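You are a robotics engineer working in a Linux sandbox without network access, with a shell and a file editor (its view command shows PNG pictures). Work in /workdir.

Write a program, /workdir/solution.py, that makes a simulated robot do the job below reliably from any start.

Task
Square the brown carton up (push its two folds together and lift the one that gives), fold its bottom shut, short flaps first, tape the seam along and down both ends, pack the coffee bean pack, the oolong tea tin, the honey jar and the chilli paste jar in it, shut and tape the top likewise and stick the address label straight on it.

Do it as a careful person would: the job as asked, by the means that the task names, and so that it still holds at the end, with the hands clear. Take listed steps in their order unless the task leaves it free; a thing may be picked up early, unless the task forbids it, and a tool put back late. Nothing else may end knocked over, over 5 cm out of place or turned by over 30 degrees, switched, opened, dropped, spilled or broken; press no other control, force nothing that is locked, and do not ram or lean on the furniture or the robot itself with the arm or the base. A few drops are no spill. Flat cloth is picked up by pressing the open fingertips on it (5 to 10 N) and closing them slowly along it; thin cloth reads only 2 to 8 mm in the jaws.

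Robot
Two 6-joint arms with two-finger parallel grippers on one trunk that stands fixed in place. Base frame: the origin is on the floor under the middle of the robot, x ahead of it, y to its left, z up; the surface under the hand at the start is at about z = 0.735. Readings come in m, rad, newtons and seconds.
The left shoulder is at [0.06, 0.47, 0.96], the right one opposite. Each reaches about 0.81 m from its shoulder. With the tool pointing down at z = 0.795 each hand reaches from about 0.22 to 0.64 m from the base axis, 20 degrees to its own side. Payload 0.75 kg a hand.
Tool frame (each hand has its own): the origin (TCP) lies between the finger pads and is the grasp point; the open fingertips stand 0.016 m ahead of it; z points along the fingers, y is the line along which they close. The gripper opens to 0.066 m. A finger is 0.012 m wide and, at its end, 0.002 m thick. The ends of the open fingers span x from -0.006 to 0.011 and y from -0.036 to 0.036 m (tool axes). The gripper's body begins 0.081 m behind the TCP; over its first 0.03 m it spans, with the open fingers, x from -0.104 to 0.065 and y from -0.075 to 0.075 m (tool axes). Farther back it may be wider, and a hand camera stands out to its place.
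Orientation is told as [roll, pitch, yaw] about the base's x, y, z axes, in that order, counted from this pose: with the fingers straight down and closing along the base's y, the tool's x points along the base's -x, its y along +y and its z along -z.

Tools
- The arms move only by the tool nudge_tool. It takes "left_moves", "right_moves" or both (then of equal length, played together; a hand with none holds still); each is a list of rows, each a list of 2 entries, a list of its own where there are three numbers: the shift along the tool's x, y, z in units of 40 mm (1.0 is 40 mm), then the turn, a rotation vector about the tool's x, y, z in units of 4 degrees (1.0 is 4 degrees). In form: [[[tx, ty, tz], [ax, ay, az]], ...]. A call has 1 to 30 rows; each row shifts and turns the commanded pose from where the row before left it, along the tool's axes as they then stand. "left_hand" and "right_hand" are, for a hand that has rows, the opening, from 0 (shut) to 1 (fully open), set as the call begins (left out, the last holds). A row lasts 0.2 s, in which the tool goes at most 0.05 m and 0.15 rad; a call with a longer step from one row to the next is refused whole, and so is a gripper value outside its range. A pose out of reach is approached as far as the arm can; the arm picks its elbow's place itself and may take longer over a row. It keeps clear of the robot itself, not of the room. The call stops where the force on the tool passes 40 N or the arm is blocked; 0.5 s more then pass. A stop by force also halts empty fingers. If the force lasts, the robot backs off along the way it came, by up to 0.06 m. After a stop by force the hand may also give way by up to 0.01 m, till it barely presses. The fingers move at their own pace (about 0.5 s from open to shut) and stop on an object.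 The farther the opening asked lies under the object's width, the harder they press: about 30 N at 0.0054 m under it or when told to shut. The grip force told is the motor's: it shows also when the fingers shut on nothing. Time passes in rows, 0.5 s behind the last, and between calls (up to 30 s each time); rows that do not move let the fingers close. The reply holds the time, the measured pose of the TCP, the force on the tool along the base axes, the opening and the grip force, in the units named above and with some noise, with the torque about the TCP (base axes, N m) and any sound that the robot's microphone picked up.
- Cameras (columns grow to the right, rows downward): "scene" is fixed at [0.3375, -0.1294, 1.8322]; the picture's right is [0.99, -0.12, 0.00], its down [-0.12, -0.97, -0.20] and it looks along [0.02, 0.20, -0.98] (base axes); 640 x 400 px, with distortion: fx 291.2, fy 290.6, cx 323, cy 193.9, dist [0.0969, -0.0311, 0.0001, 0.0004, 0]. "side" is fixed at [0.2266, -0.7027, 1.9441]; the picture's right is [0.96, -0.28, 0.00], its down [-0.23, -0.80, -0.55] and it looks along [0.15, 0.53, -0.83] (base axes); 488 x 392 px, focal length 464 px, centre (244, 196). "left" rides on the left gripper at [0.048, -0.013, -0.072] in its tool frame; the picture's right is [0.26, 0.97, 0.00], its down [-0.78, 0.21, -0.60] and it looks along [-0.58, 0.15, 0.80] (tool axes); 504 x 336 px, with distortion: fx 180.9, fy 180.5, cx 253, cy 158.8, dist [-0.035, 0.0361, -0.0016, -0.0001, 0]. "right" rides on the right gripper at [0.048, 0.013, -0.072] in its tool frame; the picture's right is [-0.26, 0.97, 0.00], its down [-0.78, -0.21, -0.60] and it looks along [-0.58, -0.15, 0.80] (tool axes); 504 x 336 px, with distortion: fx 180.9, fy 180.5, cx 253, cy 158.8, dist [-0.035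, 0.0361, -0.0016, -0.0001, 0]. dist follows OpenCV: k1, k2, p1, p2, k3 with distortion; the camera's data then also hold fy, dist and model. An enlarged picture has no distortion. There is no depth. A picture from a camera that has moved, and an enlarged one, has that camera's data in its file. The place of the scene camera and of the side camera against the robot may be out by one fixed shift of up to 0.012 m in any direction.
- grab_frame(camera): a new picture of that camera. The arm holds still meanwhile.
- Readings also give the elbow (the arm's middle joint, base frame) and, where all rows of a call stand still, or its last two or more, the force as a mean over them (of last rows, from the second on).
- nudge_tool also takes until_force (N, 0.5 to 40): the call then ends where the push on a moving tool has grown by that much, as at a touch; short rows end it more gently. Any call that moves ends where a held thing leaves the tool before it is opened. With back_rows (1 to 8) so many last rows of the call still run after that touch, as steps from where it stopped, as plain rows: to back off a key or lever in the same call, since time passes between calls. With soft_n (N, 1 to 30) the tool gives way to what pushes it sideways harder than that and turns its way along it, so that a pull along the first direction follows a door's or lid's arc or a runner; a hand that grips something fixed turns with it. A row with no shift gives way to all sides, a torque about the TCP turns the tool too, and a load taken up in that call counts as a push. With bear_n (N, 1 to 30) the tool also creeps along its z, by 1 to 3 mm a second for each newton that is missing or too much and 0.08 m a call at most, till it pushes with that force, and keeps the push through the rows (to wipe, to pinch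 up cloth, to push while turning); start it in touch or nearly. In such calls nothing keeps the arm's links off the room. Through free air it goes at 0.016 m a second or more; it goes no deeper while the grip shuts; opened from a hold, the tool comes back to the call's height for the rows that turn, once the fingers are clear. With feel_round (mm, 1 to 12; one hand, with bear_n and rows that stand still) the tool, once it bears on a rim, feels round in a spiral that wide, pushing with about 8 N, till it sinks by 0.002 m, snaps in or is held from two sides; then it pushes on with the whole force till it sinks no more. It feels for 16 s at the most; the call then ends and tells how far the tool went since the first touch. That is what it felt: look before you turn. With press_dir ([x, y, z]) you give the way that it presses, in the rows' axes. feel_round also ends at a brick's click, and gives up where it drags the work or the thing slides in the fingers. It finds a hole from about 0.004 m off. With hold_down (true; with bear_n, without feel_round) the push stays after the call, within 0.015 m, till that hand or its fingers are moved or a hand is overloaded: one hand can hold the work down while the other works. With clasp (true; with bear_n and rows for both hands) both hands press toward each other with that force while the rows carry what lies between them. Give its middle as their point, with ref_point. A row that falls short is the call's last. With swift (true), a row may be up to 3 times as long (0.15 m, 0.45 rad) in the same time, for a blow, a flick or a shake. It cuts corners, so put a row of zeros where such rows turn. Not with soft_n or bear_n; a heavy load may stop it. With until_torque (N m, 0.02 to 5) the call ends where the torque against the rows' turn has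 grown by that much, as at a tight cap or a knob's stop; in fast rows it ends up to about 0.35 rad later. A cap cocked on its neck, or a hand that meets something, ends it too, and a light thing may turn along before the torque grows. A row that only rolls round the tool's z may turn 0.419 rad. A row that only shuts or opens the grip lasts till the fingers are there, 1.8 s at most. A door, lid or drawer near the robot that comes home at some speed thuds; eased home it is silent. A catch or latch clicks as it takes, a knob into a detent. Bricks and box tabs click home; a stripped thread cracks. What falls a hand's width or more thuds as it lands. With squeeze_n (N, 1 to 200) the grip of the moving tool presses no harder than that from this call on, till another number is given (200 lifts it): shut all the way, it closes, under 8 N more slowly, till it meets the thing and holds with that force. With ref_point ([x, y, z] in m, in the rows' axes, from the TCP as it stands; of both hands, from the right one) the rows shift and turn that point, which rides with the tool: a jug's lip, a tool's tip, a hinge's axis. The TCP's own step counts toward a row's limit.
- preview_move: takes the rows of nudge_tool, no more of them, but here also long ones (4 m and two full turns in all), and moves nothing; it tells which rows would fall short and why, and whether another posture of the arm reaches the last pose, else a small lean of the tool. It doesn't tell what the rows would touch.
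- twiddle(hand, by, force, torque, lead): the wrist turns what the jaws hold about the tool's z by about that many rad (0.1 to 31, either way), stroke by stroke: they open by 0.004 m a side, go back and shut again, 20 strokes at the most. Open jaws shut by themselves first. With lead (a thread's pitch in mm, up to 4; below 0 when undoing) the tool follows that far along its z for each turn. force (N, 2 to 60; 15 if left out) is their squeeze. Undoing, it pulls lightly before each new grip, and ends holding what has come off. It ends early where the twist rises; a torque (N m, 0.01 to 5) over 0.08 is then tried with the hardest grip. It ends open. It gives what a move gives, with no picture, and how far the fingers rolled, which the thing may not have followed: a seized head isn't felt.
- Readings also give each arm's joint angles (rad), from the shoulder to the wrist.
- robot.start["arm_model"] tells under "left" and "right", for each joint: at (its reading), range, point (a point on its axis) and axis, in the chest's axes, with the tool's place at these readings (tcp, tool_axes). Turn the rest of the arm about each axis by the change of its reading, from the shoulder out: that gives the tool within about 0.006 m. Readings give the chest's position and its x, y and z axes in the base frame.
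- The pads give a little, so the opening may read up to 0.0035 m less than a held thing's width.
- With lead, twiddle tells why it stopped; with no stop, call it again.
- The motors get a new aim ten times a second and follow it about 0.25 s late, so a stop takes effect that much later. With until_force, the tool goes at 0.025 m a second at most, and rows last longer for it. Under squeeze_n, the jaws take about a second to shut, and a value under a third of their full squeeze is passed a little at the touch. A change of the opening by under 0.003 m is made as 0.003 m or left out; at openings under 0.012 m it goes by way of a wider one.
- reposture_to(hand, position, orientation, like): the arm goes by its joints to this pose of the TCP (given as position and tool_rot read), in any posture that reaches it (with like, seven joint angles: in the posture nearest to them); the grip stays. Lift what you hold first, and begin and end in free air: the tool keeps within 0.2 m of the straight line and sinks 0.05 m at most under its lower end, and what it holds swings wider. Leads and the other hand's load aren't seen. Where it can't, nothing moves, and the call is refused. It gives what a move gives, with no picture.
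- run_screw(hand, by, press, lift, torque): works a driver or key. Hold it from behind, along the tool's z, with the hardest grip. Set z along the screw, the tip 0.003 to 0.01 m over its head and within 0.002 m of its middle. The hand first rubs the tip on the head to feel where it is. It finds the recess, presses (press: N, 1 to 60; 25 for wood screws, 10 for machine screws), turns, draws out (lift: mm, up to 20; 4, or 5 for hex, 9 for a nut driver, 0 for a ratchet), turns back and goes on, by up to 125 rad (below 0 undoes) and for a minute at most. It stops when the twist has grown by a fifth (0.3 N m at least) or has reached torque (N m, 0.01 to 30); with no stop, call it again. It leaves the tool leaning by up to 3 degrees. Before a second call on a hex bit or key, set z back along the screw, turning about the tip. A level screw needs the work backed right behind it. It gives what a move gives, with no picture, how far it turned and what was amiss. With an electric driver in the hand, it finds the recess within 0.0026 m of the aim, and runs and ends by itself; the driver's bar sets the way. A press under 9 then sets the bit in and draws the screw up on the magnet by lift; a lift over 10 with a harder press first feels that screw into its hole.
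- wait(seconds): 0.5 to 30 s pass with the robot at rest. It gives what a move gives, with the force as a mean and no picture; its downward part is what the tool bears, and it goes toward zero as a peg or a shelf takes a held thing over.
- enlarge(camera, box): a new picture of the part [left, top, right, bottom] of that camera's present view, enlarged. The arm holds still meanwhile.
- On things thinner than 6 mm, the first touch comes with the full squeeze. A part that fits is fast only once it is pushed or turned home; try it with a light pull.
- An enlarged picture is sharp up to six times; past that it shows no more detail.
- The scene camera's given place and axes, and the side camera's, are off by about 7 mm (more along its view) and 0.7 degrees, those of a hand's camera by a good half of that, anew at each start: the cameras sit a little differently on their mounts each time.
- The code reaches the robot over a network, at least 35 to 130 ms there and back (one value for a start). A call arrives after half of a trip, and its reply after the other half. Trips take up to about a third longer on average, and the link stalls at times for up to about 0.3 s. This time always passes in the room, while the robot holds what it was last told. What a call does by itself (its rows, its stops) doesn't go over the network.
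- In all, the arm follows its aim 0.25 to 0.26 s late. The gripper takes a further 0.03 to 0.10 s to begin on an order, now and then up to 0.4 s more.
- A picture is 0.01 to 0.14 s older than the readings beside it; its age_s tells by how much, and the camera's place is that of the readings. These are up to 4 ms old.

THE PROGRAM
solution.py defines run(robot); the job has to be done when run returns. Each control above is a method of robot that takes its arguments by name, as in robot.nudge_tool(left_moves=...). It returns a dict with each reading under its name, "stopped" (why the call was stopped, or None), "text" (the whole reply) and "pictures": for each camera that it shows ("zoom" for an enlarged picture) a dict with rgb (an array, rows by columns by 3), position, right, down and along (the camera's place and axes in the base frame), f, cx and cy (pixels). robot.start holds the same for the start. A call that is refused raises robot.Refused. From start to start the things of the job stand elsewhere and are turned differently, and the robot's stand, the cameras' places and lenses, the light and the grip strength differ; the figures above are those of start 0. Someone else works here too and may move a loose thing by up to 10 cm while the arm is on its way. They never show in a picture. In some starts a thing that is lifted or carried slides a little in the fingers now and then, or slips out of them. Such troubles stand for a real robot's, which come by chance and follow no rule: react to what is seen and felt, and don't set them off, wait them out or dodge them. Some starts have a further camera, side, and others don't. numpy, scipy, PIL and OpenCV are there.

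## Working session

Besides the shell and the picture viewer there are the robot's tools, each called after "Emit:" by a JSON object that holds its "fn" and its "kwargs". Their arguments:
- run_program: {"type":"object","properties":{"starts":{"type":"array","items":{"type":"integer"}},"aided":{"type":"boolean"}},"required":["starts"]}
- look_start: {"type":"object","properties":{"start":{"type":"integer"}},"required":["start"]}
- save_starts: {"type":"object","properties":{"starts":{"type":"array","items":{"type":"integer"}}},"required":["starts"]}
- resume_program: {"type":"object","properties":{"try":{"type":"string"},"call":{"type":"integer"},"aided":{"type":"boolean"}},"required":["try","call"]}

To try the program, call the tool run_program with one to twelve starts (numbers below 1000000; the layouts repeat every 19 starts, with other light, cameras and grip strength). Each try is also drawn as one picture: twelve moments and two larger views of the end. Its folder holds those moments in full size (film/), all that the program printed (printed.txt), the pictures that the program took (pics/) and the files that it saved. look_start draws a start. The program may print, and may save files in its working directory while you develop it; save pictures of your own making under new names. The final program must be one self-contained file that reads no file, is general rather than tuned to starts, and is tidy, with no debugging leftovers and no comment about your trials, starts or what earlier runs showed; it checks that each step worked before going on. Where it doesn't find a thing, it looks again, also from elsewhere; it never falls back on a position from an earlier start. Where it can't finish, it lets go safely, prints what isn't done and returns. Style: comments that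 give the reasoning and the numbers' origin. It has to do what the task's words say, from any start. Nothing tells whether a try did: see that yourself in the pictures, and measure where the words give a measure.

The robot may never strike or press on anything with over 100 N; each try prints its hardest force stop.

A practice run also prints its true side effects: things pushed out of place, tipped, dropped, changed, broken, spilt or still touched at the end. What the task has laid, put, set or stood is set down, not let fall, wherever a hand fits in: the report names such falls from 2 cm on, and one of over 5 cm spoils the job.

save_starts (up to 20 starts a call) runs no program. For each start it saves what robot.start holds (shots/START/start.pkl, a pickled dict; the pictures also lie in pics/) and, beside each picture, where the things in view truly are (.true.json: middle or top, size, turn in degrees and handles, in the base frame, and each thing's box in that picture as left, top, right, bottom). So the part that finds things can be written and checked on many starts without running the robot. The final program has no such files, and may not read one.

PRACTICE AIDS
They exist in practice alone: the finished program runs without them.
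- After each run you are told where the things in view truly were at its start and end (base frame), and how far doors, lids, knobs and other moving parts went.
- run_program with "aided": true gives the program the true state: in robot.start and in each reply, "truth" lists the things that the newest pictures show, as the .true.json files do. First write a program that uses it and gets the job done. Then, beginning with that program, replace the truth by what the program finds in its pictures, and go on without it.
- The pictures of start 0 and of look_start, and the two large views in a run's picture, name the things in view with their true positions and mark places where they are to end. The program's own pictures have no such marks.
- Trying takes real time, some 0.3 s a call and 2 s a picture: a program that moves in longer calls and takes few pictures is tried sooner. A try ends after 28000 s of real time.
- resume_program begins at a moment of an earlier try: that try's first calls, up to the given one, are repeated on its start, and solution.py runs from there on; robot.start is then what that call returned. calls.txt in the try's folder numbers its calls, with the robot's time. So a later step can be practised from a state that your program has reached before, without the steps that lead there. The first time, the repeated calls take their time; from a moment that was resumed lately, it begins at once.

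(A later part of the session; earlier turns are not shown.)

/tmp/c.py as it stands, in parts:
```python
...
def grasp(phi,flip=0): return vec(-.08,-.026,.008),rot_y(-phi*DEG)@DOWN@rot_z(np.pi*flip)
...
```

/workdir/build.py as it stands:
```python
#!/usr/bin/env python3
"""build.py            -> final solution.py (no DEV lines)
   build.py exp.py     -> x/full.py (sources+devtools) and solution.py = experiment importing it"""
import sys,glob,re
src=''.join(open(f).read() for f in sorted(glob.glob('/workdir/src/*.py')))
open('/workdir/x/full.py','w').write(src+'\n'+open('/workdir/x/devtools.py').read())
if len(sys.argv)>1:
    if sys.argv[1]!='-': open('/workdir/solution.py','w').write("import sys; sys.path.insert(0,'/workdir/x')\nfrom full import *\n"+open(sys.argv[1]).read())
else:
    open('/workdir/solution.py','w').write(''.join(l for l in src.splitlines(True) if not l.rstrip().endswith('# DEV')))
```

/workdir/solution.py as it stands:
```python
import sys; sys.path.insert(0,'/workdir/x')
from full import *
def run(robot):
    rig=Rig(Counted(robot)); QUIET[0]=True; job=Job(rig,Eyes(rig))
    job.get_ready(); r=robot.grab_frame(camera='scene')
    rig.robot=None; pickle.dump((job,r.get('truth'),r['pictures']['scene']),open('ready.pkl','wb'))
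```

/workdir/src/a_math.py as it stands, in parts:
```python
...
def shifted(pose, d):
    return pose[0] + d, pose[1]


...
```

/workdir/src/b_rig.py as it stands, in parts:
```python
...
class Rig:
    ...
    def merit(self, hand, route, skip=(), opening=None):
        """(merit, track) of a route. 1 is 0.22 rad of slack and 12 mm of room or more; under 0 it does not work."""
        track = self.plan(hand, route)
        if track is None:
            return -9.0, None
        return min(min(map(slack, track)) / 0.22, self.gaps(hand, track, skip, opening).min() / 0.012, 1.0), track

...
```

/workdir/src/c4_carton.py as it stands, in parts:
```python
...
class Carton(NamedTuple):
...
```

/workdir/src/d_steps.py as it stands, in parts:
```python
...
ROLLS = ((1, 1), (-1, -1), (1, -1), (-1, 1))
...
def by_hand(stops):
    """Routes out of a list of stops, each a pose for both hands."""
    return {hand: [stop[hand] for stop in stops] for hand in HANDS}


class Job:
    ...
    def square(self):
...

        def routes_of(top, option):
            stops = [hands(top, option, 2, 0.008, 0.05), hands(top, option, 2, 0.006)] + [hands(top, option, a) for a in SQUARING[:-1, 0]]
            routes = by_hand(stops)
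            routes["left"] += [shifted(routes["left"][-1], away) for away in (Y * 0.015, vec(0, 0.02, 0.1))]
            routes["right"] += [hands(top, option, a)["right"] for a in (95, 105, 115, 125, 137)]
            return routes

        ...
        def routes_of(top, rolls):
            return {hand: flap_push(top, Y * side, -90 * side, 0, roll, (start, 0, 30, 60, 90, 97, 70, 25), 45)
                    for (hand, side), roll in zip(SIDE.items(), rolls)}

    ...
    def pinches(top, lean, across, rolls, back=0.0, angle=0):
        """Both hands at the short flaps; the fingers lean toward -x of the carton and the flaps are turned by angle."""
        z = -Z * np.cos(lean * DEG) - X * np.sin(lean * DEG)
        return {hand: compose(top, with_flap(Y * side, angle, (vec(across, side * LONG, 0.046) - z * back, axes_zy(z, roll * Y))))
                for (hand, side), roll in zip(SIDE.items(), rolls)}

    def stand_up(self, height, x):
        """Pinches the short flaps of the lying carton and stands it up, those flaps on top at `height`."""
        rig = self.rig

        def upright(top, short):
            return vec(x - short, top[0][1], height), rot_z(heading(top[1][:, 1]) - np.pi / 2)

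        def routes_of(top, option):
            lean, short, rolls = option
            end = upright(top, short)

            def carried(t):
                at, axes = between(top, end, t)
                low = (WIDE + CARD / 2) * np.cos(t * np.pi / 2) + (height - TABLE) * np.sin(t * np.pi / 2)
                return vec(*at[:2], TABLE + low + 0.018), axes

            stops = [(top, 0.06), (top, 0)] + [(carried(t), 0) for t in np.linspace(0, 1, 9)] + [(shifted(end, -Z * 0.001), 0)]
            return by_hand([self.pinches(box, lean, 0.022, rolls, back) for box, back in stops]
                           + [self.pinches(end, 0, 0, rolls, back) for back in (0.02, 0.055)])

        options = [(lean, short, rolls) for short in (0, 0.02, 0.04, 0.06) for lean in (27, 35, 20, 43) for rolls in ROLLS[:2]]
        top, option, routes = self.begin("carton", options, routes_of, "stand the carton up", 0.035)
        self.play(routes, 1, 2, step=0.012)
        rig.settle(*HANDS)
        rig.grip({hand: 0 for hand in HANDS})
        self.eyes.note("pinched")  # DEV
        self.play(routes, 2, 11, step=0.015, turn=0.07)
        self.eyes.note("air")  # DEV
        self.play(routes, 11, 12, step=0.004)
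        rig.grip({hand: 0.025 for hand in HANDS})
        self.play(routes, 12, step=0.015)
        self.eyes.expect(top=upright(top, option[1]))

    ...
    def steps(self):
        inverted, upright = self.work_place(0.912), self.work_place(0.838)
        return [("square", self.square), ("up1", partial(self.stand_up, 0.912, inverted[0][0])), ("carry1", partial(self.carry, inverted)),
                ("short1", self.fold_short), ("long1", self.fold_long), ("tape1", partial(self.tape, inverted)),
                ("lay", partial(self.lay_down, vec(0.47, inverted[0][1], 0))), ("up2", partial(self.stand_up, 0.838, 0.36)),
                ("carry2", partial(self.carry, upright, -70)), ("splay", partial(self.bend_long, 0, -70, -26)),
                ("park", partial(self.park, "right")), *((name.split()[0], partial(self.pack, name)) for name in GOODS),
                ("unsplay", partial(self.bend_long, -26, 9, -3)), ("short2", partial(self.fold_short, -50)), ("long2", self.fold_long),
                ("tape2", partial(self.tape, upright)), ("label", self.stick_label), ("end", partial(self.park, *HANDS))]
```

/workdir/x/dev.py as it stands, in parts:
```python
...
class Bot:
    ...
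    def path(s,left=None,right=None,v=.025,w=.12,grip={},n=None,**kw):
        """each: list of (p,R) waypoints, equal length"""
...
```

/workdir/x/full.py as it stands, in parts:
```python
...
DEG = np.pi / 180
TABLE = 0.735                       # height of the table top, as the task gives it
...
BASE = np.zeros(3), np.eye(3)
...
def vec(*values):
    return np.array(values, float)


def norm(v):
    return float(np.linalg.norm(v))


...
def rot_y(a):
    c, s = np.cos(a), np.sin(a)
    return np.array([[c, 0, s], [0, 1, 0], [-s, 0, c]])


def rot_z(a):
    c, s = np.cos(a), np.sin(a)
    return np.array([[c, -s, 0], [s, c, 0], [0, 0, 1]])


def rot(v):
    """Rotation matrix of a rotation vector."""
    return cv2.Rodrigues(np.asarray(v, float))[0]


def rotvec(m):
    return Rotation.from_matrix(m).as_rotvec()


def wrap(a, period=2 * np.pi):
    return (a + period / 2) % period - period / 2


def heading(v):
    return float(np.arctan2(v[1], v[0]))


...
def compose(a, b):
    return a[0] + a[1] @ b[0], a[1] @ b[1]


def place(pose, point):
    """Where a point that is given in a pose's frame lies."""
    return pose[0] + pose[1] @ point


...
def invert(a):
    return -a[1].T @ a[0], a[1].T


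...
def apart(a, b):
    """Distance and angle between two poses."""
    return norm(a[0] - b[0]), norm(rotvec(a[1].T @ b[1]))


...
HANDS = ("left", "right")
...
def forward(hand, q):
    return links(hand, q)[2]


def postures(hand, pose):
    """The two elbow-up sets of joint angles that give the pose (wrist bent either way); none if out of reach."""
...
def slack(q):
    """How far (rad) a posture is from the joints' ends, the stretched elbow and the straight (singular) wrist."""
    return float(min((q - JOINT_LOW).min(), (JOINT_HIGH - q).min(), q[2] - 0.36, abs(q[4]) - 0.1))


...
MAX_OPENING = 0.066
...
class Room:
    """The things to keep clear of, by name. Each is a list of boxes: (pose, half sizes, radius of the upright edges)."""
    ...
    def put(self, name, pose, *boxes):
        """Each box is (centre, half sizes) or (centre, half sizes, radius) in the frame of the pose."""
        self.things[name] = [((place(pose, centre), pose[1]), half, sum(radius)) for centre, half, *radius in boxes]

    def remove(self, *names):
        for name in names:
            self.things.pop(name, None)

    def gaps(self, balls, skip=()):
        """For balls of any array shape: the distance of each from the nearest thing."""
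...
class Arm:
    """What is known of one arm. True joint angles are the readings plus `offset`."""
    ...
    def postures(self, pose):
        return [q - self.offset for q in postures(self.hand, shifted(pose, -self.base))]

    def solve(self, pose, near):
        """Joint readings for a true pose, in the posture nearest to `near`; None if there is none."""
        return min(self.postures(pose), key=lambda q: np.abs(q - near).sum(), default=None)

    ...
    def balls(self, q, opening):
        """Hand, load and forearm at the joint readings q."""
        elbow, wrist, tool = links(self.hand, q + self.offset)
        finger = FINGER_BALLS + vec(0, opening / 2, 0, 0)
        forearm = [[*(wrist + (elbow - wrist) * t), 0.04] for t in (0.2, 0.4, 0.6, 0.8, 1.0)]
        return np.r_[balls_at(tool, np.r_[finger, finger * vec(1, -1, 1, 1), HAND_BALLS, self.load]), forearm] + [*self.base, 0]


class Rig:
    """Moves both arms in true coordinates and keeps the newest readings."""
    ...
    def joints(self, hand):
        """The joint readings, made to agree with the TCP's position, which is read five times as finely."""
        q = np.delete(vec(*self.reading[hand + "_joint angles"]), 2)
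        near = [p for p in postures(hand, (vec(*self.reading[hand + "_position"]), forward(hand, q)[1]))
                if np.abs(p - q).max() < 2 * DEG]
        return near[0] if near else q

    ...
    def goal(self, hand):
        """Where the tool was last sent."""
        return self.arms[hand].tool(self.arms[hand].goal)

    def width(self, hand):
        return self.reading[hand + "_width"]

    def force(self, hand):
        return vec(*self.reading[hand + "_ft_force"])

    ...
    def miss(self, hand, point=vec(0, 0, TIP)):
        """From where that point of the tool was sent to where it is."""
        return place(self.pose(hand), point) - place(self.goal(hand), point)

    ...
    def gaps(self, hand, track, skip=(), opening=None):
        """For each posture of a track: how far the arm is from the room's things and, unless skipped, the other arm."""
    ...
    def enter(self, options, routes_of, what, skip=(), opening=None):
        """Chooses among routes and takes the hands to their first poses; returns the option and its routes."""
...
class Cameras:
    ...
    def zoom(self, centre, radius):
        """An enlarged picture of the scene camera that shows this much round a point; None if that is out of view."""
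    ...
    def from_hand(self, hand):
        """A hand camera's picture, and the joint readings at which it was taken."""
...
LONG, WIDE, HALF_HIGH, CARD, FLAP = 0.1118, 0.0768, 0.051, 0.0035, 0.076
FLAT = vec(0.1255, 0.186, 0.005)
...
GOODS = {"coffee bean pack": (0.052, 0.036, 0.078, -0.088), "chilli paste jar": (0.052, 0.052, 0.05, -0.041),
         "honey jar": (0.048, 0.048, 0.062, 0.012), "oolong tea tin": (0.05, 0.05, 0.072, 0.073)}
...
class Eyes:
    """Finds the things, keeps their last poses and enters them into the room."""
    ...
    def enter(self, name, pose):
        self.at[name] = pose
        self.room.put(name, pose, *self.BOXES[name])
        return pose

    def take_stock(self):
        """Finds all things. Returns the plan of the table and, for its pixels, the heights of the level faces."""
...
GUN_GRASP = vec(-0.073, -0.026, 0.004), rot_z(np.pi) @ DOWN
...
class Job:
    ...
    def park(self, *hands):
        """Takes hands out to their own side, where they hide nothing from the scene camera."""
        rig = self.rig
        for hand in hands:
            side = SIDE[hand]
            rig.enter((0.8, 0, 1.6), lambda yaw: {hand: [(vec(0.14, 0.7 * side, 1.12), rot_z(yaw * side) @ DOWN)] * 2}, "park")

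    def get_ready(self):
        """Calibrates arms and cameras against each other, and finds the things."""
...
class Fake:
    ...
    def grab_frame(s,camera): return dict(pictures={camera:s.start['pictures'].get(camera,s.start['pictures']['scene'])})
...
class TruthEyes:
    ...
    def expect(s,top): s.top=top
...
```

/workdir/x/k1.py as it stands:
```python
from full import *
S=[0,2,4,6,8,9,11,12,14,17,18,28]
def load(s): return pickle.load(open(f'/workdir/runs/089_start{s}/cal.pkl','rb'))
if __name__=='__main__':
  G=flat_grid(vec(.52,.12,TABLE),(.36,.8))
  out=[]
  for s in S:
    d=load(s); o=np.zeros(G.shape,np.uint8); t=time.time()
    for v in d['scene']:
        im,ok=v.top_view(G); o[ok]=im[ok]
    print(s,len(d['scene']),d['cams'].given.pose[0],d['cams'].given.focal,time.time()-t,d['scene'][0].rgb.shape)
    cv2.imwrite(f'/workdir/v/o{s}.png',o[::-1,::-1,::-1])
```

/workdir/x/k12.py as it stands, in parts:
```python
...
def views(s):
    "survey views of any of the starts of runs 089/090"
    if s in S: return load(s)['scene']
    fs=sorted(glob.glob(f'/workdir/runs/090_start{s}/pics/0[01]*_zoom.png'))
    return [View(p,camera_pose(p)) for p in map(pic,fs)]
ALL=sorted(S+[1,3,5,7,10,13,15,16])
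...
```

```bash
cd /workdir && df -h . | tail -1 && du -sh runs && cat > x/devtools.py <<'E'
# appended after the sources in dev builds
import pickle,json,os,time,sys,glob,copy,traceback
np.set_printoptions(precision=4,suppress=True,linewidth=190)
_LOG=None
QUIET=[True]
DRY=bool(os.environ.get('DRY'))
def P(*a):
    global _LOG
    if _LOG is None: _LOG=open('log.txt','a')
    print(*a,file=_LOG,flush=True)
def log_move(rig,hands,tag=None):
    r=rig.reading
    extra=[l for l in r['text'].split('\n') if not l.startswith(('time','left_','right_','chest','left joints','right joints','stops so far')) and l]
    if tag: extra.append(tag)
    if QUIET[0] and not extra: return
    if extra and all(e.startswith('heard') for e in extra) and QUIET[0]: P(f'   #{rig.robot.n}',*extra); return
    for h in hands:
        (p,R),(gp,gR)=rig.pose(h),rig.goal(h)
        P(f"#{rig.robot.n} t={r['time']} {h[0]} {np.round(gp,3)} e{np.round((p-gp)*1000).astype(int)} r{np.round(rotvec(R@gR.T)/DEG,1)} F{rig.force(h)} w{r[h+'_width']} {r[h+'_finger_force']} q{np.round(rig.joints(h),2)}")
    if extra: P('   !!',[f.name for f in traceback.extract_stack()[:-1] if f.name in Job.__dict__ or f.name in('travel','swing','settle')][-3:],extra)
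def log_choice(what,best): P('   CHOICE',what,round(best[0],2),best[1] and np.round(best[1][0],3) if isinstance(best[1] and best[1][0],float) else str(best[1] and best[1][0]).replace('np.float64',''))
FRAME=[0,0,0]
def mine(t):
    t=dict(t); R=rot_z(FRAME[0]*DEG); f=lambda p:[round(float(v),4) for v in R@vec(*p)+vec(FRAME[1],FRAME[2],0)]
    for k in('centre','pivot','top'):
        if k in t: t[k]=f(t[k])
    if 'handles' in t: t['handles']=[f(p) for p in t['handles']]
    if 'yaw' in t: t['yaw']=round(t['yaw']+FRAME[0],1)
    return t
class Counted:
    def __init__(s,robot,n=0): s._r=robot; s.n=n; s.start=robot.start; s.Refused=robot.Refused; s.truth={}; s._t(robot.start)
    def _t(s,r):
        if r.get('truth'): s.truth={t['name'].replace('brown carton ',''):mine(t) for t in r['truth']}
    def __getattr__(s,k):
        f=getattr(s._r,k)
        def g(**kw):
            r=f(**kw); s.n+=1; s._t(r); return r
        return g
def truths(start):
    tr={}
    for f in glob.glob(f'/workdir/shots/{start%19}/pics/*.true.json')+glob.glob(f'/workdir/shots/{start%19+19}/pics/*.true.json'):
        d=json.load(open(f))
        for t in (d if isinstance(d,list) else d.get('things',d)): tr[t['name']]=t
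    return {n:mine(t) for n,t in tr.items()}
def true_pose(T,name):
    "pose in my conventions of gun, label, flat carton, goods"
    t=T.get({'gun':'red tape gun','label':'address label','carton':'brown carton'}.get(name,name))
    if not t: return None
    c=vec(*t['centre']); R=rot_z((t['yaw']+(90 if name in('label','carton') else 0))*DEG)
    if name=='gun': return c-R@vec(-.036,-.0095,0),R
    if name=='carton': return vec(*(c+R@vec(0,-.075,0))[:2],TABLE+FLAT[2]),R
    return (c,R) if name=='label' else (c-Z*GOODS[name][2]/2,R)
def true_carton(T,guess):
    "the true carton in the frame nearest to the guess, and which flaps were listed"
    th=next((T[n]['now'] if n!='back wall' else 180-T[n]['now'] for n in('left wall','right wall','back wall') if n in T),90-guess.skew)*DEG
    up=vec(np.cos(th),0,np.sin(th))*WIDE
    loc={'brown carton':-up,'back wall':up,'left wall':-X*LONG,'right wall':X*LONG}
    for e,s in(('bottom',-1),('top',1)):
        for n,p in(('front',Y*s*.051-up),('back',Y*s*.051+up),('left',vec(-LONG,s*.046,0)),('right',vec(LONG,s*.046,0))): loc[f'{n} {e} flap']=p
    names=[n for n in loc if n in T]
    A=np.array([loc[n] for n in names]);B=np.array([T[n]['pivot' if 'flap' in n else 'centre'] for n in names])
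    if len(A)<3 or np.linalg.svd(A-A.mean(0))[1][1]<.02: return None,None
    R=Rotation.align_vectors(B-B.mean(0),A-A.mean(0))[0].as_matrix(); c=B.mean(0)-R@A.mean(0)
    axes=min((np.c_[np.cross(R[:,0]*a,R[:,1]*b),R[:,0]*a,R[:,1]*b] for a in(1,-1) for b in(1,-1)),key=lambda m:norm(rotvec(m.T@guess.top[1])))
    d=axes.T@R@up; ang=[list(guess.upper),list(guess.lower)]; known=np.zeros((2,4),bool)
    for n in names:
        if 'flap' in n:
            p=axes.T@R@loc[n]; e=int(p[2]<0); i=(0 if p[0]>0 else 1) if n[0] in 'fb' else (2 if p[1]>0 else 3); ang[e][i]=round(T[n]['now'],1); known[e,i]=True
    return Carton((c+axes[:,2]*HALF_HIGH,axes),np.arctan2(-d[1]*np.sign(d[0]),abs(d[0]))/DEG,tuple(ang[0]),tuple(ang[1])),known
def show(c):
    z=c.top[1][:,2]
    return f"{np.round(c.top[0],3)} yaw {heading(c.top[1][:,1])/DEG-90:.1f} tilt {np.arccos(np.clip(z[2],-1,1))/DEG:.0f} skew {c.skew:.0f} up {np.round(c.upper).astype(int)} low {np.round(c.lower).astype(int)}"
def gunpose(rig,grasp,hand='right'):
    "grasp (tool in gun frame) refitted from the truth"
    g=rig.robot.truth.get('red tape gun')
    if not g: P('   (no gun truth)'); return grasp
    tool=rig.pose(hand)
    def mk(x): return grasp[0]+vec(x[0],0,x[1]),rot_y(x[2])@grasp[1]@rot(vec(x[3],0,x[4]))
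    def res(x):
        G=compose(tool,invert(mk(x)))
        return np.r_[place(G,vec(-.036,-.0095,0))-g['centre'],place(G,vec(-.128,-.026,0))-g['handles'][0],x[:2]*.2,x[3:]*.01]
    f=least_squares(res,np.zeros(5)); out=mk(f.x); z=out[1][:,2]
    P('   GUN phi',round(np.arctan2(z[0],-z[2])/DEG,1),'at',out[0],'wobble',np.round(f.x[3:]/DEG,1),'res',np.round(f.fun[:6]*1000),'w',rig.width(hand))
    return out
def pack_view(v):
    v=copy.copy(v); v.rgb=cv2.imencode('.jpg',v.rgb,[cv2.IMWRITE_JPEG_QUALITY,96,cv2.IMWRITE_JPEG_SAMPLING_FACTOR,cv2.IMWRITE_JPEG_SAMPLING_FACTOR_444])[1]; return v
def records(path):
    out=[]
    with open(path+'/rec.pkl','rb') as f:
        while True:
            try: out.append(pickle.load(f))
            except EOFError: return out
def unpack(r):
    v=copy.copy(r['view']); v.rgb=cv2.imdecode(v.rgb,1); return v
class Recording:
    "mix-in: notes, records and checkpoints"
    step=''
    def record(s,kind,name,view,**more):
        rig=s.rig; T=rig.robot.truth; true,known=true_carton(T,s.carton) if T else (None,None)
        r=dict(kind=kind,name=name,step=s.step,n=rig.robot.n,view=pack_view(view),T=T,guess=s.carton,true=true,known=known,at=dict(s.at),wood=s.wood,
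               tools={h:rig.pose(h) for h in HANDS},q={h:rig.joints(h)+rig.arms[h].offset for h in HANDS},w={h:rig.width(h) for h in HANDS},load=len(rig.arms['right'].load),**more)
        with open('rec.pkl','ab') as f: pickle.dump(r,f)
        return r
    def carton_view(s): return s.cameras.zoom(place(s.carton.top,-Z*.04),.24)
    def note(s,tag):
        if DRY: return
        rig=s.rig; r=s.record('note',tag,s.carton_view()); t=f"   > #{rig.robot.n} {tag}: "+(show(r['true']) if r['true'] else '?')
        if tag.startswith('label') and 'address label' in r['T']: l=r['T']['address label']; t+=f" label {l['centre']} {l['yaw']} {l['tilt']} {l['foot_top_z']}"
        if s.step in [n.split()[0] for n in GOODS]: t+=str([(l['centre'],l['yaw'],l['tilt']) for n,l in r['T'].items() if n.startswith(s.step)])
        P(t,*[np.round(rig.miss(h)*1000).astype(int) for h in HANDS],[rig.width(h) for h in HANDS])
    def stage(s,name):
        if DRY: return
        job=s.job; rb=s.rig.robot; s.rig.robot=None
        pickle.dump((job,rb.n,list(FRAME)),open(f'ck_{name}.pkl','wb')); s.rig.robot=rb; P('CK',name,rb.n,'t',s.rig.reading['time'])
class DevEyes(Recording,Eyes):
    "carton and held gun from the truth, the rest by sight"
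    def carton_truth(s,r):
        true=r['true']
        if true is None:
            T=dict(r['T'])
            for cam in('side','scene'): s.rig.robot.grab_frame(camera=cam); T.update(s.rig.robot.truth)
            true=true_carton(T,s.carton)[0]
        return true
    def level(s,c):
        yaw=heading(c.top[1][:,1])-np.pi/2
        return c._replace(top=(c.top[0],rot_z(yaw)@(np.eye(3) if c.top[1][2,2]>.7 else rot_y(-np.pi/2))))
    def look(s,name):
        if DRY: return s.carton.top if name=='carton' else s.at[name]
        if name=='carton' and s.carton.skew<80:
            true=s.carton_truth(s.record('look',name,s.carton_view())); d=(true.top[0]-s.carton.top[0])*1000
            P('   CARTON',show(true),'off',np.round(d).astype(int)); s.carton=s.level(true); return s.expect()
        near=s.at[name][0]; reach={"carton":0.3,"gun":0.24}.get(name,0.17); v=s.cameras.zoom(near,reach); r=s.record('look',name,v)
        score,pose=s.FINDERS[name]([v],s.wood,near,(reach,reach+.05)); t=true_pose(r['T'],name)
        err=t and np.round(np.r_[(pose[0]-t[0])[:2]*1000,wrap(heading(pose[1][:,0])-heading(t[1][:,0]),np.pi)/DEG],1)
        P('   LOOK',name,round(score,2),pose[0],'moved',np.round((pose[0]-near)*1000),'err',err)
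        if t and norm(err[:2])>5: pose=t; P('   !! sight is off; truth taken')
        s.enter(name,pose); return s.carton.top if name=='carton' else pose
    def moved(s,name):
        if DRY: return False
        if name=='carton':
            r=s.record('moved',name,s.carton_view()); true=s.carton_truth(r); d=apart(true.top,s.carton.top)
        else:
            r=s.record('moved',name,s.cameras.zoom(s.at[name][0],.24 if name=='gun' else .17)); T=dict(r['T'])
            T.update(s.record('hand',name,s.cameras.from_hand('left' if name in GOODS else 'right')[0])['T']); t=true_pose(T,name)
            d=(norm((t[0]-s.at[name][0])[:2]),0) if t else (0,0)
        if d[0]>.012 or d[1]>.12: P('   !! MOVED',name,np.round(d,3)); return True
    def gun_in_hand(s,grasp):
        if DRY: return GUN_GRASP[0],rot_y(-float(os.environ.get('PHI',27))*DEG)@GUN_GRASP[1]
        v=s.cameras.from_hand('right')[0]; out=gunpose(s.rig,grasp); s.record('gun','gun',v,grasp=out,before=grasp); return out
def fit_frame(eyes):
    eyes.rig.robot.grab_frame(camera='scene'); T=eyes.rig.robot.truth
    pairs=[(true_pose(T,n)[0][:2],p[0][:2]) for n,p in eyes.at.items() if true_pose(T,n)]; a,b=map(np.array,zip(*pairs))
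    f=least_squares(lambda x:(a@rot_z(x[0]*DEG)[:2,:2].T+x[1:]-b).ravel()*1000,np.zeros(3),loss='soft_l1'); FRAME[:]=f.x; P('FRAME',f.x,'res',np.round(f.fun))
def new_job(robot,kind=DevEyes,cache=True):
    if DRY:
        rig=Rig(Counted(robot)); eyes=kind(rig); job=eyes.job=Job(rig,eyes)
        rig.room.things,eyes.at,eyes.corner,eyes.carton=pickle.load(open(f'/workdir/x/lay/{robot.number%19}.pkl','rb')); job.park(*HANDS); return job
    rig=Rig(Counted(robot)); eyes=kind(rig); job=eyes.job=Job(rig,eyes); c=eyes.cameras
    f='/workdir/x/cache/%s.pkl'%'_'.join('%.4f'%v for v in c.given.pose[0])
    if cache and os.path.exists(f):
        c.scene_error,c.mount_error,arms=pickle.load(open(f,'rb'))
        for h in HANDS: rig.arms[h].offset,rig.arms[h].base=arms[h]
        rig.room.put("all", BASE, (vec(0.6, 0, 0.78), vec(0.6, 1, 0.05)), (vec(0.8, 0, 0.87), vec(0.17, 0.8, 0.17)),(vec(0.8, 0.8, 1), vec(0.31, 0.29, 1)))
        job.park(*HANDS); rig.room.remove('all'); eyes.take_stock()
    else:
        job.get_ready()
        out=(c.scene_error,c.mount_error,{h:(rig.arms[h].offset,rig.arms[h].base) for h in HANDS})
        try: pickle.dump(out,open(f,'wb'))
        except OSError: pickle.dump(out,open('cache_'+os.path.basename(f),'wb'))
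    if robot.start.get('truth'): fit_frame(eyes)
    eyes.stage('ready'); return job
def resume(robot,run,name,kind=None):
    job,n,FRAME[:]=pickle.load(open(f'/workdir/runs/{run}/ck_{name}.pkl','rb'))
    job.rig.robot=Counted(robot,n); Fake.rig=job.rig
    if kind: job.eyes.__class__=kind
    return job
def go(job,first=None,last=None):
    steps=job.steps(); names=[n for n,_ in steps]
    for name,step in steps[names.index(first) if first else 0:names.index(last)+1 if last else None]:
        job.eyes.step=name; P('STEP',name)
        try: step()
        except Trouble as e:
            P('TROUBLE',name,e); job.eyes.note('trouble')
            if DRY: print('TROUBLE',name,e)
            return False
        job.eyes.stage(name)
    job.eyes.note('end'); return True
class Fake:
    "kinematic stand-in for dry runs of experiments"
    Refused=type('Refused',(Exception,),{})
    def __init__(s,start):
        s.number=start; s.start=pickle.load(open(f'/workdir/shots/{start%19}/start.pkl','rb')); s.start.pop('truth',0)
        s.r=dict(s.start); s.r['text']=''; s.r['stopped']=None; s.rows=0
    def _go(s,**kw):
        for h in HANDS:
            s.r[h+'_joint angles']=np.insert(Fake.rig.arms[h].goal,2,0); s.r[h+'_position']=forward(h,Fake.rig.arms[h].goal)[0]
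            if h+'_hand' in kw: s.r[h+'_width']=kw[h+'_hand']*MAX_OPENING
        s.rows+=max(len(kw.get('left_moves',[])),len(kw.get('right_moves',[])))+3
        return dict(s.r)
    nudge_tool=reposture_to=wait=_go
_init=Rig.__init__
def _init2(s,*a): _init(s,*a); Fake.rig=s
Rig.__init__=_init2
_track=Arm.track
def _track2(s,poses,start):
    out=_track(s,poses,start)
    if out is None and sys._getframe(1).f_code.co_name=='move':
        for i,p in enumerate(poses):
            q=s.solve(p,start)
            if q is None or slack(q)<.04 or np.abs(q-start).max()>.7: P('TRACK FAIL',s.hand,i,len(poses),p[0],'z',p[1][:,2],'q',q,'from',start); break
            start=q
    return out
Arm.track=_track2
_merit=Rig.merit
def _merit2(s,hand,route,skip=(),opening=None):
    m,tr=_merit(s,hand,route,skip,opening)
    if os.environ.get('WHY') and m<1:
        if tr is None:
            bad=[i for i,p in enumerate(route) if not postures(hand,p)]; P('     why',hand,'no track; unreachable',bad,[round(max(map(slack,postures(hand,p)),default=-9),2) for p in route])
        else:
            B=np.array([s.arms[hand].balls(q,s.width(hand) if opening is None else opening) for q in tr]); g={n:s.room.gaps(B,[k for k in s.room.things if k!=n]).min(1) for n in s.room.things if n not in skip}
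            P('     why',hand,round(m,2),'slack',round(min(map(slack,tr)),2),np.round(min(tr,key=slack),2),{n:(round(float(v.min()),3),f'{v.argmin()}/{len(v)}') for n,v in g.items() if v.min()<.012})
    return m,tr
Rig.merit=_merit2
E
mkdir -p x/lay x/cache; ./build.py -; cat > x/k15.py <<'E'
from k12 import *
import full
full.P=lambda *a:None
for s in ALL[:-1]:
    V=views(s); e=Eyes.__new__(Eyes); e.room=Room(); e.cameras=type('C',(),{'survey':lambda _:V})(); e.at={}
    e.take_stock(); pickle.dump((e.room.things,e.at,e.corner,e.carton),open(f'/workdir/x/lay/{s}.pkl','wb')); print(s,e.corner[:2],'leaflet' in e.room.things,end='; ')
for s in (1,3,10,13,15,16):
    job=pickle.load(open(f'/workdir/runs/090_start{s}/ready.pkl','rb'))[0]; c=job.eyes.cameras
    pickle.dump((c.scene_error,c.mount_error,{h:(job.rig.arms[h].offset,job.rig.arms[h].base) for h in HANDS}),open('/workdir/x/cache/%s.pkl'%'_'.join('%.4f'%v for v in c.given.pose[0]),'wb'))
E
cd x; python3 k15.py; cd ..; cat > e1.py <<'E'
def run(robot):
    job=new_job(robot); go(job,None,os.environ.get('LAST'))
E
cat > dry <<'E'
#!/bin/bash
# dry START... : kinematic dry run of solution.py; logs in /tmp/dry/START/log.txt
one() { mkdir -p /tmp/dry/$1; cd /tmp/dry/$1; rm -f *; DRY=1 OMP_NUM_THREADS=1 python3 -c "
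import runpy,sys,time; sys.path.insert(0,'/workdir/x'); import full
t=time.time(); f=full.Fake($1); runpy.run_path('/workdir/solution.py')['run'](f)
low=[' '.join(l.split()[1:]) for l in open('log.txt') if 'CHOICE' in l and ' 1.0 ' not in l]
print('layout $1 sim %d s cpu %d s'%(f.rows*.2,time.time()-t),'; '.join(l.split(' (')[0] for l in low))" 2>&1 | tail -${T:-4} | cut -c1-${C:-400}; }
export -f one; printf '%s\n' "$@" | xargs -P2 -I{} bash -c 'one {}'
E
./build.py e1.py; ./dry 7; cat /tmp/dry/7/log.txt | cut -c1-150 | head -70
```

```text
/dev/vda        252G  3.6G   78G   5% /
1.7G	runs
0 [0.285 0.594] True; 1 [0.213 0.547] True; 2 [0.27  0.627] True; 3 [0.22  0.533] True; 4 [0.211 0.568] True; 5 [0.286 0.603] True; 6 [0.278 0.754] True; 7 [0.237 0.646] True; 8 [0.214 0.703] True; 9 [0.337 0.54 ] True; 10 [0.257 0.691] True; 11 [0.315 0.523] True; 12 [0.296 0.613] True; 13 [0.227 0.772] True; 14 [0.249 0.609] True; 15 [0.288 0.689] True; 16 [0.262 0.661] True; 17 [0.262 0.606] True; 18 [0.237 0.695] True;   File "/workdir/x/full.py", line 444, in settle
    if left and np.abs(self.miss(hand, point)).max() > within:
                ^^^^^^^^^^^^^^^^^^^^^^^^^^^^^^^^^^^^^^^^^^^^^
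ValueError: The truth value of an array with more than one element is ambiguous. Use a.any() or a.all()
   CHOICE park 1.0 0.8
   CHOICE park 1.0 0.8
STEP square
   CHOICE square the carton 1.0 ((0.08000000000000002), (0, 0), 1, (1, 22, 25))
   REST {'left': np.float64(-0.0030000000000000035), 'right': np.float64(-0.0039999999999998925)}
```

```bash
cd /workdir && sed -i 's/if left and np.abs(self.miss(hand, point)).max() > within:/if left and (np.abs(self.miss(hand, point)) > within).any():/' src/b_rig.py && ./build.py e1.py; time ./dry 7; grep -E "CHOICE|STEP|TROUBLE|FAIL" /tmp/dry/7/log.txt | cut -c1-110 | tr '\n' ' ' | sed 's/   CHOICE/;/g' | cut -c1-3000
```

```text
TROUBLE up1 there is no room or reach to stand the carton up
layout 7 sim 48 s cpu 0 s stand the carton up 0.0 None
; park 1.0 0.8 ; park 1.0 0.8 STEP square ; square the carton 1.0 ((0.08000000000000002), (0, 0), 1, (1, 22, 25)) ; park 1.0 0.8 STEP up1 ; stand the carton up 0.0 None TROUBLE up1 there is no room or reach to stand the carton up 
real	0m1.026s
user	0m0.973s
sys	0m0.059s
```

```bash
cd /workdir && WHY=1 ./dry 7; grep -A14 "STEP up1" /tmp/dry/7/log.txt | cut -c1-200; grep -n "stand_up\|def routes_of" runs/0{37,81}_start7/solution.py | head; grep CHOICE runs/081_start7/log.txt; grep -E "LYING|TOP" runs/081_start7/log.txt
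```

```text
TROUBLE up1 there is no room or reach to stand the carton up
layout 7 sim 48 s cpu 0 s stand the carton up 0.0 None
STEP up1
     why left 0.26 slack 0.07 [0.58 0.9  0.5  0.3  2.13 0.7 ] {'platform': (0.003, '0/28')}
     why right no track; unreachable [9, 10, 11] [0.65, 0.56, 0.61, 0.75, 0.82, 0.82, 0.76, 0.57, 0.15, -9, -9, -9, 0.39, 0.18]
     why left -4.26 slack 0.07 [ 0.58  0.9   0.5   0.3   2.13 -2.45] {'platform': (-0.051, '0/28')}
     why left no track; unreachable [10, 11] [0.85, 0.76, 0.76, 0.67, 0.74, 0.93, 0.93, 0.68, 0.43, 0.16, -9, -9, 0.73, 0.62]
     why left no track; unreachable [10, 11] [0.85, 0.76, 0.76, 0.67, 0.74, 0.93, 0.75, 0.64, 0.43, 0.16, -9, -9, 0.63, 0.62]
     why left -1.62 slack 0.26 [0.61 0.76 0.72 0.21 1.94 0.66] {'platform': (-0.019, '0/26')}
     why left -4.24 slack 0.26 [ 0.61  0.76  0.72  0.21  1.94 -2.49] {'platform': (-0.051, '0/26')}
     why left no track; unreachable [10, 11] [0.75, 0.65, 0.66, 0.66, 0.81, 0.99, 0.8, 0.53, 0.26, -0.06, -9, -9, 0.73, 0.62]
     why left no track; unreachable [10, 11] [0.75, 0.65, 0.66, 0.66, 0.81, 0.83, 0.68, 0.53, 0.26, -0.06, -9, -9, 0.63, 0.62]
     why left 0.26 slack 0.18 [0.6  0.76 0.74 0.29 2.01 0.68] {'platform': (0.003, '0/28')}
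     why right no track; unreachable [9, 10, 11] [0.65, 0.56, 0.61, 0.75, 0.83, 0.83, 0.78, 0.63, 0.31, -9, -9, -9, 0.52, 0.36]
     why left -4.26 slack 0.18 [ 0.6   0.76  0.74  0.29  2.01 -2.46] {'platform': (-0.051, '0/28')}
     why left no track; unreachable [] [0.85, 0.76, 0.76, 0.67, 0.75, 0.93, 0.94, 0.7, 0.46, 0.24, -0.0, 0.07, 0.76, 0.65]
     why left no track; unreachable [] [0.85, 0.76, 0.76, 0.67, 0.75, 0.93, 0.77, 0.66, 0.46, 0.24, -0.0, 0.07, 0.66, 0.65]
runs/081_start7/solution.py:6:    job.stand_up(.841,.36); eyes.expect((vec(.36,.02,.841),np.eye(3))); eyes.note('up'); ckj(job,'up')
   CHOICE lay the carton down 1.0 0
   CHOICE stand the carton up 1.0 (27, 0, (1, 1))
   CHOICE carry the carton 1.0 (-10, (1, 1))
   CHOICE open the long flaps 1.0 (50, (1, 1))
   TOP [0.4056 0.019  0.9123] -0.1
   LYING [0.4223 0.0191 0.8137] 0.1
   TOP [0.3553 0.0186 0.8382] 0.4
   TOP [0.4079 0.0184 0.8382] 0.7
```

```bash
cd /workdir && python3 - <<'E'
s=open('src/d_steps.py').read()
s=s.replace("def stand_up(self, height, x):","def stand_up(self, height):")
s=s.replace('''        def upright(top, short):
            return vec(x - short, top[0][1], height)''','''        def upright(top, x):
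            return vec(x, top[0][1], height)''')
s=s.replace('''            lean, short, rolls = option
            end = upright(top, short)''','''            lean, x, rolls = option
            end = upright(top, x)''')
s=s.replace('''        options = [(lean, short, rolls) for short in (0, 0.02, 0.04, 0.06) for lean in (27, 35, 20, 43) for rolls in ROLLS[:2]]''',
'''        places = [x for x in (0.38, 0.36, 0.34, 0.32, 0.3, 0.4) if x > self.eyes.corner[0] + 0.03]
        options = [(lean, x, (1, 1)) for x in places for lean in (27, 20, 35, 14)]''')
s=s.replace("partial(self.stand_up, 0.912, inverted[0][0])","partial(self.stand_up, 0.912)").replace("partial(self.stand_up, 0.838, 0.36)","partial(self.stand_up, 0.838)")
open('src/d_steps.py','w').write(s)
s=open('x/devtools.py').read()
s=s.replace("""            if DRY: print('TROUBLE',name,e)
            return False""","""            if DRY: print('TROUBLE',name,e)
            return False""")
open('x/devtools.py','w').write(s)
E
./build.py e1.py; time ./dry $(seq 0 18)
```

```text
TROUBLE tape2 there is no room or reach to tape the wall
layout 0 sim 698 s cpu 10 s take the far flap 0.95; pack the chilli paste jar 0.53; pack the honey jar 0.97; fold the short flaps 0.87; fold the far flap 0.91; hold the flaps 0.87; tape the wall 0.0 None
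TROUBLE tape2 there is no room or reach to tape the wall
layout 1 sim 695 s cpu 10 s stand the carton up 0.77; carry the carton 0.88; pack the coffee bean pack 0.88; pack the chilli paste jar 0.53; pack the honey jar 0.96; fold the short flaps 0.87; fold the far flap 0.91; hold the flaps 0.87; tape the wall 0.0 None
TROUBLE square there is no room or reach to square the carton
layout 2 sim 8 s cpu 0 s square the carton 0.0 None
TROUBLE square there is no room or reach to square the carton
layout 4 sim 7 s cpu 0 s square the carton 0.0 None
TROUBLE tape2 there is no room or reach to tape the wall
layout 3 sim 694 s cpu 11 s square the carton 0.04; stand the carton up 0.58; lay the carton down 0.49 30; carry the carton 0.53; pack the coffee bean pack 0.88; pack the chilli paste jar 0.53; pack the honey jar 0.96; fold the short flaps 0.87; fold the far flap 0.91; hold the flaps 0.87; tape the wall 0.0 None
TROUBLE tape2 there is no room or reach to tape the wall
layout 5 sim 706 s cpu 10 s take the far flap 0.98; take the tape gun 0.51 0; take the tape gun 0.51 0; pack the coffee bean pack 0.92; pack the chilli paste jar 0.53; pack the honey jar 0.96; fold the short flaps 0.87; fold the far flap 0.91; hold the flaps 0.87; take the tape gun 0.51 0; tape the wall 0.0 None
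TROUBLE square there is no room or reach to square the carton
layout 6 sim 5 s cpu 0 s square the carton 0.0 None
TROUBLE square there is no room or reach to square the carton
layout 8 sim 7 s cpu 0 s square the carton 0.0 None
TROUBLE up1 there is no room or reach to stand the carton up
layout 9 sim 51 s cpu 1 s square the carton 0.3; stand the carton up 0.0 None
TROUBLE up1 there is no room or reach to stand the carton up
layout 10 sim 49 s cpu 0 s stand the carton up 0.0 None
TROUBLE tape2 there is no room or reach to tape the wall
layout 7 sim 720 s cpu 11 s stand the carton up 0.94; take the far flap 0.64; pack the chilli paste jar 0.69; pack the honey jar 0.97; fold the short flaps 0.87; take the far flap 0.88; fold the near flap 0.89; fold the far flap 0.91; hold the flaps 0.87; tape the wall 0.0 None
TROUBLE up1 there is no room or reach to stand the carton up
layout 12 sim 50 s cpu 0 s stand the carton up 0.0 None
TROUBLE up1 there is no room or reach to stand the carton up
layout 13 sim 50 s cpu 1 s square the carton 0.64; stand the carton up 0.0 None
TROUBLE tape2 there is no room or reach to tape the wall
layout 11 sim 689 s cpu 10 s square the carton 0.6; stand the carton up 0.26; take the tape gun 0.81 0; put the tape gun back 0.71 0; take the tape gun 0.81 0; put the tape gun back 0.71 0; bend the long flaps 0.9; pack the coffee bean pack 0.8; pack the chilli paste jar 0.53; pack the honey jar 0.96; fold the short flaps 0.87; fold the far flap 0.91; hold the flaps 0.87; take the tape gun 0.81 0;
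TROUBLE square there is no room or reach to square the carton
layout 15 sim 7 s cpu 0 s square the carton 0.0 None
TROUBLE square there is no room or reach to square the carton
layout 16 sim 8 s cpu 0 s square the carton 0.0 None
TROUBLE square there is no room or reach to square the carton
layout 17 sim 7 s cpu 1 s square the carton 0.0 None
TROUBLE coffee there is no room or reach to pack the coffee bean pack
layout 14 sim 469 s cpu 5 s take the far flap 0.89; pack the coffee bean pack 0.0 None
TROUBLE square there is no room or reach to square the carton
layout 18 sim 7 s cpu 0 s square the carton 0.0 None
real	0m47.938s
user	1m31.906s
sys	0m1.182s
```

```bash
cd /workdir && python3 - <<'E'
s=open('x/devtools.py').read()
a=s.index('_merit=Rig.merit')
s=s[:a]+'''_choose=Rig.choose
def explain(s,options,routes_of,what,skip,opening):
    best=None; reach={}
    for o in options:
        routes=routes_of(o); sk=tuple(skip)+tuple(routes); ms={h:s.merit(h,r,sk,opening) for h,r in routes.items()}; m=min(v[0] for v in ms.values())
        m-=.01*sum(not postures(h,p) for h,r in routes.items() for p in r)
        if best is None or m>best[0]: best=m,o,routes,ms,sk
    m,o,routes,ms,sk=best; out=f'WHY {what} {m:.2f} {o}'.replace('np.float64','')
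    for hand,(mm,tr) in ms.items():
        if tr is None: out+=f' | {hand} no track '+str([round(max(map(slack,postures(hand,p)),default=-9),2) for p in routes[hand]])
        elif mm<1:
            B=np.array([s.arms[hand].balls(q,s.width(hand) if opening is None else opening) for q in tr]); g={n:s.room.gaps(B,[k for k in s.room.things if k!=n]) for n in s.room.things if n not in sk}
            k=int(np.argmin([slack(q) for q in tr]))
            out+=f' | {hand} slack {slack(tr[k]):.2f} @{k}/{len(tr)} '+(str(np.round(tr[k],1)) if slack(tr[k])<.2 else '')+' '.join(f'{n[:6]} {v.min()*1000:.0f}@{v.min(1).argmin()} b{v.min(0).argmin()}' for n,v in g.items() if v.min()<.012)
    P(out)
    if DRY: print(out)
def _choose2(s,options,routes_of,what,skip=(),opening=None,least=0.0):
    try: out=_choose(s,options,routes_of,what,skip,opening,least)
    except Trouble:
        if not least: explain(s,options,routes_of,what,skip,opening)
        raise
    if os.environ.get('WHY') and os.environ['WHY'] in what: explain(s,[out[0]],routes_of,what,skip,opening)
    return out
Rig.choose=_choose2
'''
open('x/devtools.py','w').write(s)
s=open('src/d_steps.py').read()
s=s.replace('''                ("unsplay", partial''','''                ("packed", partial(self.rig.room.remove, *GOODS)), ("unsplay", partial''')
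s=s.replace('''        def routes_of(top, option):
            lean, x, rolls = option
''','''        def routes_of(top, option):
            lean, x, spread = option
''')
s=s.replace('''            stops = [(top, 0.06), (top, 0)] + [(carried(t), 0) for t in np.linspace(0, 1, 9)] + [(shifted(end, -Z * 0.001), 0)]
            return by_hand([self.pinches(box, lean, 0.022, rolls, back) for box, back in stops]
                           + [self.pinches(end, 0, 0, rolls, back) for back in (0.02, 0.055)])
''','''            stops = [(top, 0.06, 0), (top, 0, 0)] + [(carried(t), 0, spread * t) for t in np.linspace(0, 1, 9)]
            return by_hand([self.pinches(box, lean, 0.022, ROLLS[0], *stop) for box, *stop in stops + [(shifted(end, -Z * 0.001), 0, spread)]]
                           + [self.pinches(end, 0, 0, ROLLS[0], back, spread * 0.7) for back in (0.02, 0.055)])
''')
s=s.replace("options = [(lean, x, (1, 1)) for x in places for lean in (27, 20, 35, 14)]","options = [(lean, x, spread) for spread in (0, -12, -24) for x in places for lean in (27, 20, 35, 14)]")
s=s.replace("self.eyes.expect(top=upright(top, option[1]))","self.eyes.expect(top=upright(top, option[1]), upper=(0, 0, option[2] * 0.46, option[2] * 0.46))")
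open('src/d_steps.py','w').write(s)
E
./build.py e1.py; C=330 T=3 ./dry $(seq 0 18) | grep -v "^TROUBLE"
```

```text
layout 0 sim 945 s cpu 10 s take the far flap 0.95; pack the chilli paste jar 0.53; pack the honey jar 0.97
WHY take the label -9.00 (42, 1) | right no track [0.07, 0.17, 0.17, 0.03]
layout 1 sim 857 s cpu 11 s stand the carton up 0.77; carry the carton 0.88; pack the coffee bean pack 0.88; pack the chilli paste jar 0.53; pack the honey jar 0.96; take the label 0.0 None
WHY square the carton -0.10 ((0.08000000000000002), (0.03, 0.03), 1, (-1, 22, 25)) | left slack 0.31 @9/23 coffee 0@2 b14 tray 1@2 b1 | right slack 0.42 @2/19 gun -1@2 b3
layout 2 sim 8 s cpu 2 s square the carton 0.0 None
WHY square the carton -0.37 ((0.06500000000000002), (-0.03, -0.03), 1, (1, 5, 25)) | left slack 0.40 @16/23 chilli 8@18 b14 | right slack 0.48 @18/19 gun -4@2 b8
layout 4 sim 7 s cpu 1 s square the carton 0.0 None
layout 3 sim 924 s cpu 12 s square the carton 0.04; lay the carton down 0.49 30; carry the carton 0.53; pack the coffee bean pack 0.88; pack the chilli paste jar 0.53; pack the honey jar 0.96; take the label 0.07
layout 5 sim 959 s cpu 10 s take the far flap 0.98; take the tape gun 0.51 0; take the tape gun 0.51 0; pack the coffee bean pack 0.92; pack the chilli paste jar 0.53; pack the honey jar 0.96; take the tape gun 0.51 0; take the tape gun 0.51 0
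WHY square the carton -0.14 ((0.09500000000000001), (-0.03, -0.03), 1, (1, 35, 25)) | left slack 0.54 @16/23 coffee 4@2 b13 oolong -2@12 b14 tray 3@2 b2 | right slack 0.21 @19/20 
layout 6 sim 5 s cpu 1 s square the carton 0.0 None
WHY square the carton -0.27 ((0.08000000000000002), (0, 0), 1, (1, 35, 25)) | left slack 0.55 @16/23 oolong -2@11 b14 tray -3@2 b1
layout 8 sim 7 s cpu 1 s square the carton 0.0 None
WHY bend the long flaps -9.00 (42, (1, 1)) | left no track [0.51, 0.46, 0.4, 0.33, 0.24, 0.14, 0.02, 0.18, 0.3, 0.34]
layout 9 sim 439 s cpu 5 s square the carton 0.3; take the tape gun 0.73 0; put the tape gun back 0.65 0; take the tape gun 0.73 0; put the tape gun back 0.65 0; bend the long flaps 0.0 None
layout 7 sim 946 s cpu 11 s take the far flap 0.64; pack the chilli paste jar 0.69; pack the honey jar 0.97; take the far flap 0.88; fold the near flap 0.89
WHY take the far flap -9.00 (1, 1) | right no track [0.52, 0.41, 0.36, 0.32, 0.1]
layout 10 sim 631 s cpu 9 s take the far flap 0.42; fold the near flap 0.99; take the tape gun 0.19 0; take the tape gun 0.19 0; pack the chilli paste jar 0.69; pack the honey jar 0.97; take the far flap 0.0 None
layout 11 sim 943 s cpu 12 s square the carton 0.6; take the tape gun 0.81 0; put the tape gun back 0.71 0; take the tape gun 0.81 0; put the tape gun back 0.71 0; bend the long flaps 0.9; pack the coffee bean pack 0.8; pack the chilli paste jar 0.53; pack the honey jar 0.96; take the tape gun 0.81 0; put the tape gun back 0.71 
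WHY take the far flap -9.00 (1, 1) | right no track [0.47, 0.22, 0.06, -0.01, 0.13]
layout 13 sim 116 s cpu 2 s square the carton 0.64; take the far flap 0.0 None
WHY take the far flap -9.00 (1, 1) | right no track [0.48, 0.36, 0.3, 0.26, 0.06]
layout 12 sim 630 s cpu 10 s take the far flap 0.4; fold the near flap 0.83; pack the coffee bean pack 0.57; pack the chilli paste jar 0.69; pack the honey jar 0.97; take the far flap 0.0 None
WHY square the carton -0.00 ((0.08000000000000002), (-0.03, -0.03), 1, (1, 22, 25)) | left slack 0.50 @16/23 chilli 1@2 b4 tray -0@2 b1 | right slack 0.27 @18/19 gun 6@2 b8
layout 15 sim 7 s cpu 1 s square the carton 0.0 None
WHY pack the coffee bean pack -9.03 (30, 1, 0) | left no track [-9, -9, -9, -0.06, 0.85, 0.67, 0.39, 0.35, 0.3, 0.26, 0.25, 0.3, 0.64]
layout 14 sim 469 s cpu 4 s take the far flap 0.89; pack the coffee bean pack 0.0 None
WHY square the carton -0.27 ((0.06500000000000002), (-0.03, -0.03), 1, (1, 22, 25)) | left slack 0.48 @16/23 honey  -3@2 b13
layout 16 sim 8 s cpu 1 s square the carton 0.0 None
WHY square the carton -0.15 ((0.08000000000000002), (-0.03, -0.03), 1, (1, 5, 25)) | right slack 0.36 @18/19 gun -2@2 b8
layout 17 sim 7 s cpu 2 s square the carton 0.0 None
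WHY square the carton -1.03 ((0.08000000000000002), (-0.03, -0.03), 1, (-1, 22, 25)) | right slack 0.28 @18/19 gun -12@2 b3
layout 18 sim 7 s cpu 1 s square the carton 0.0 None
```

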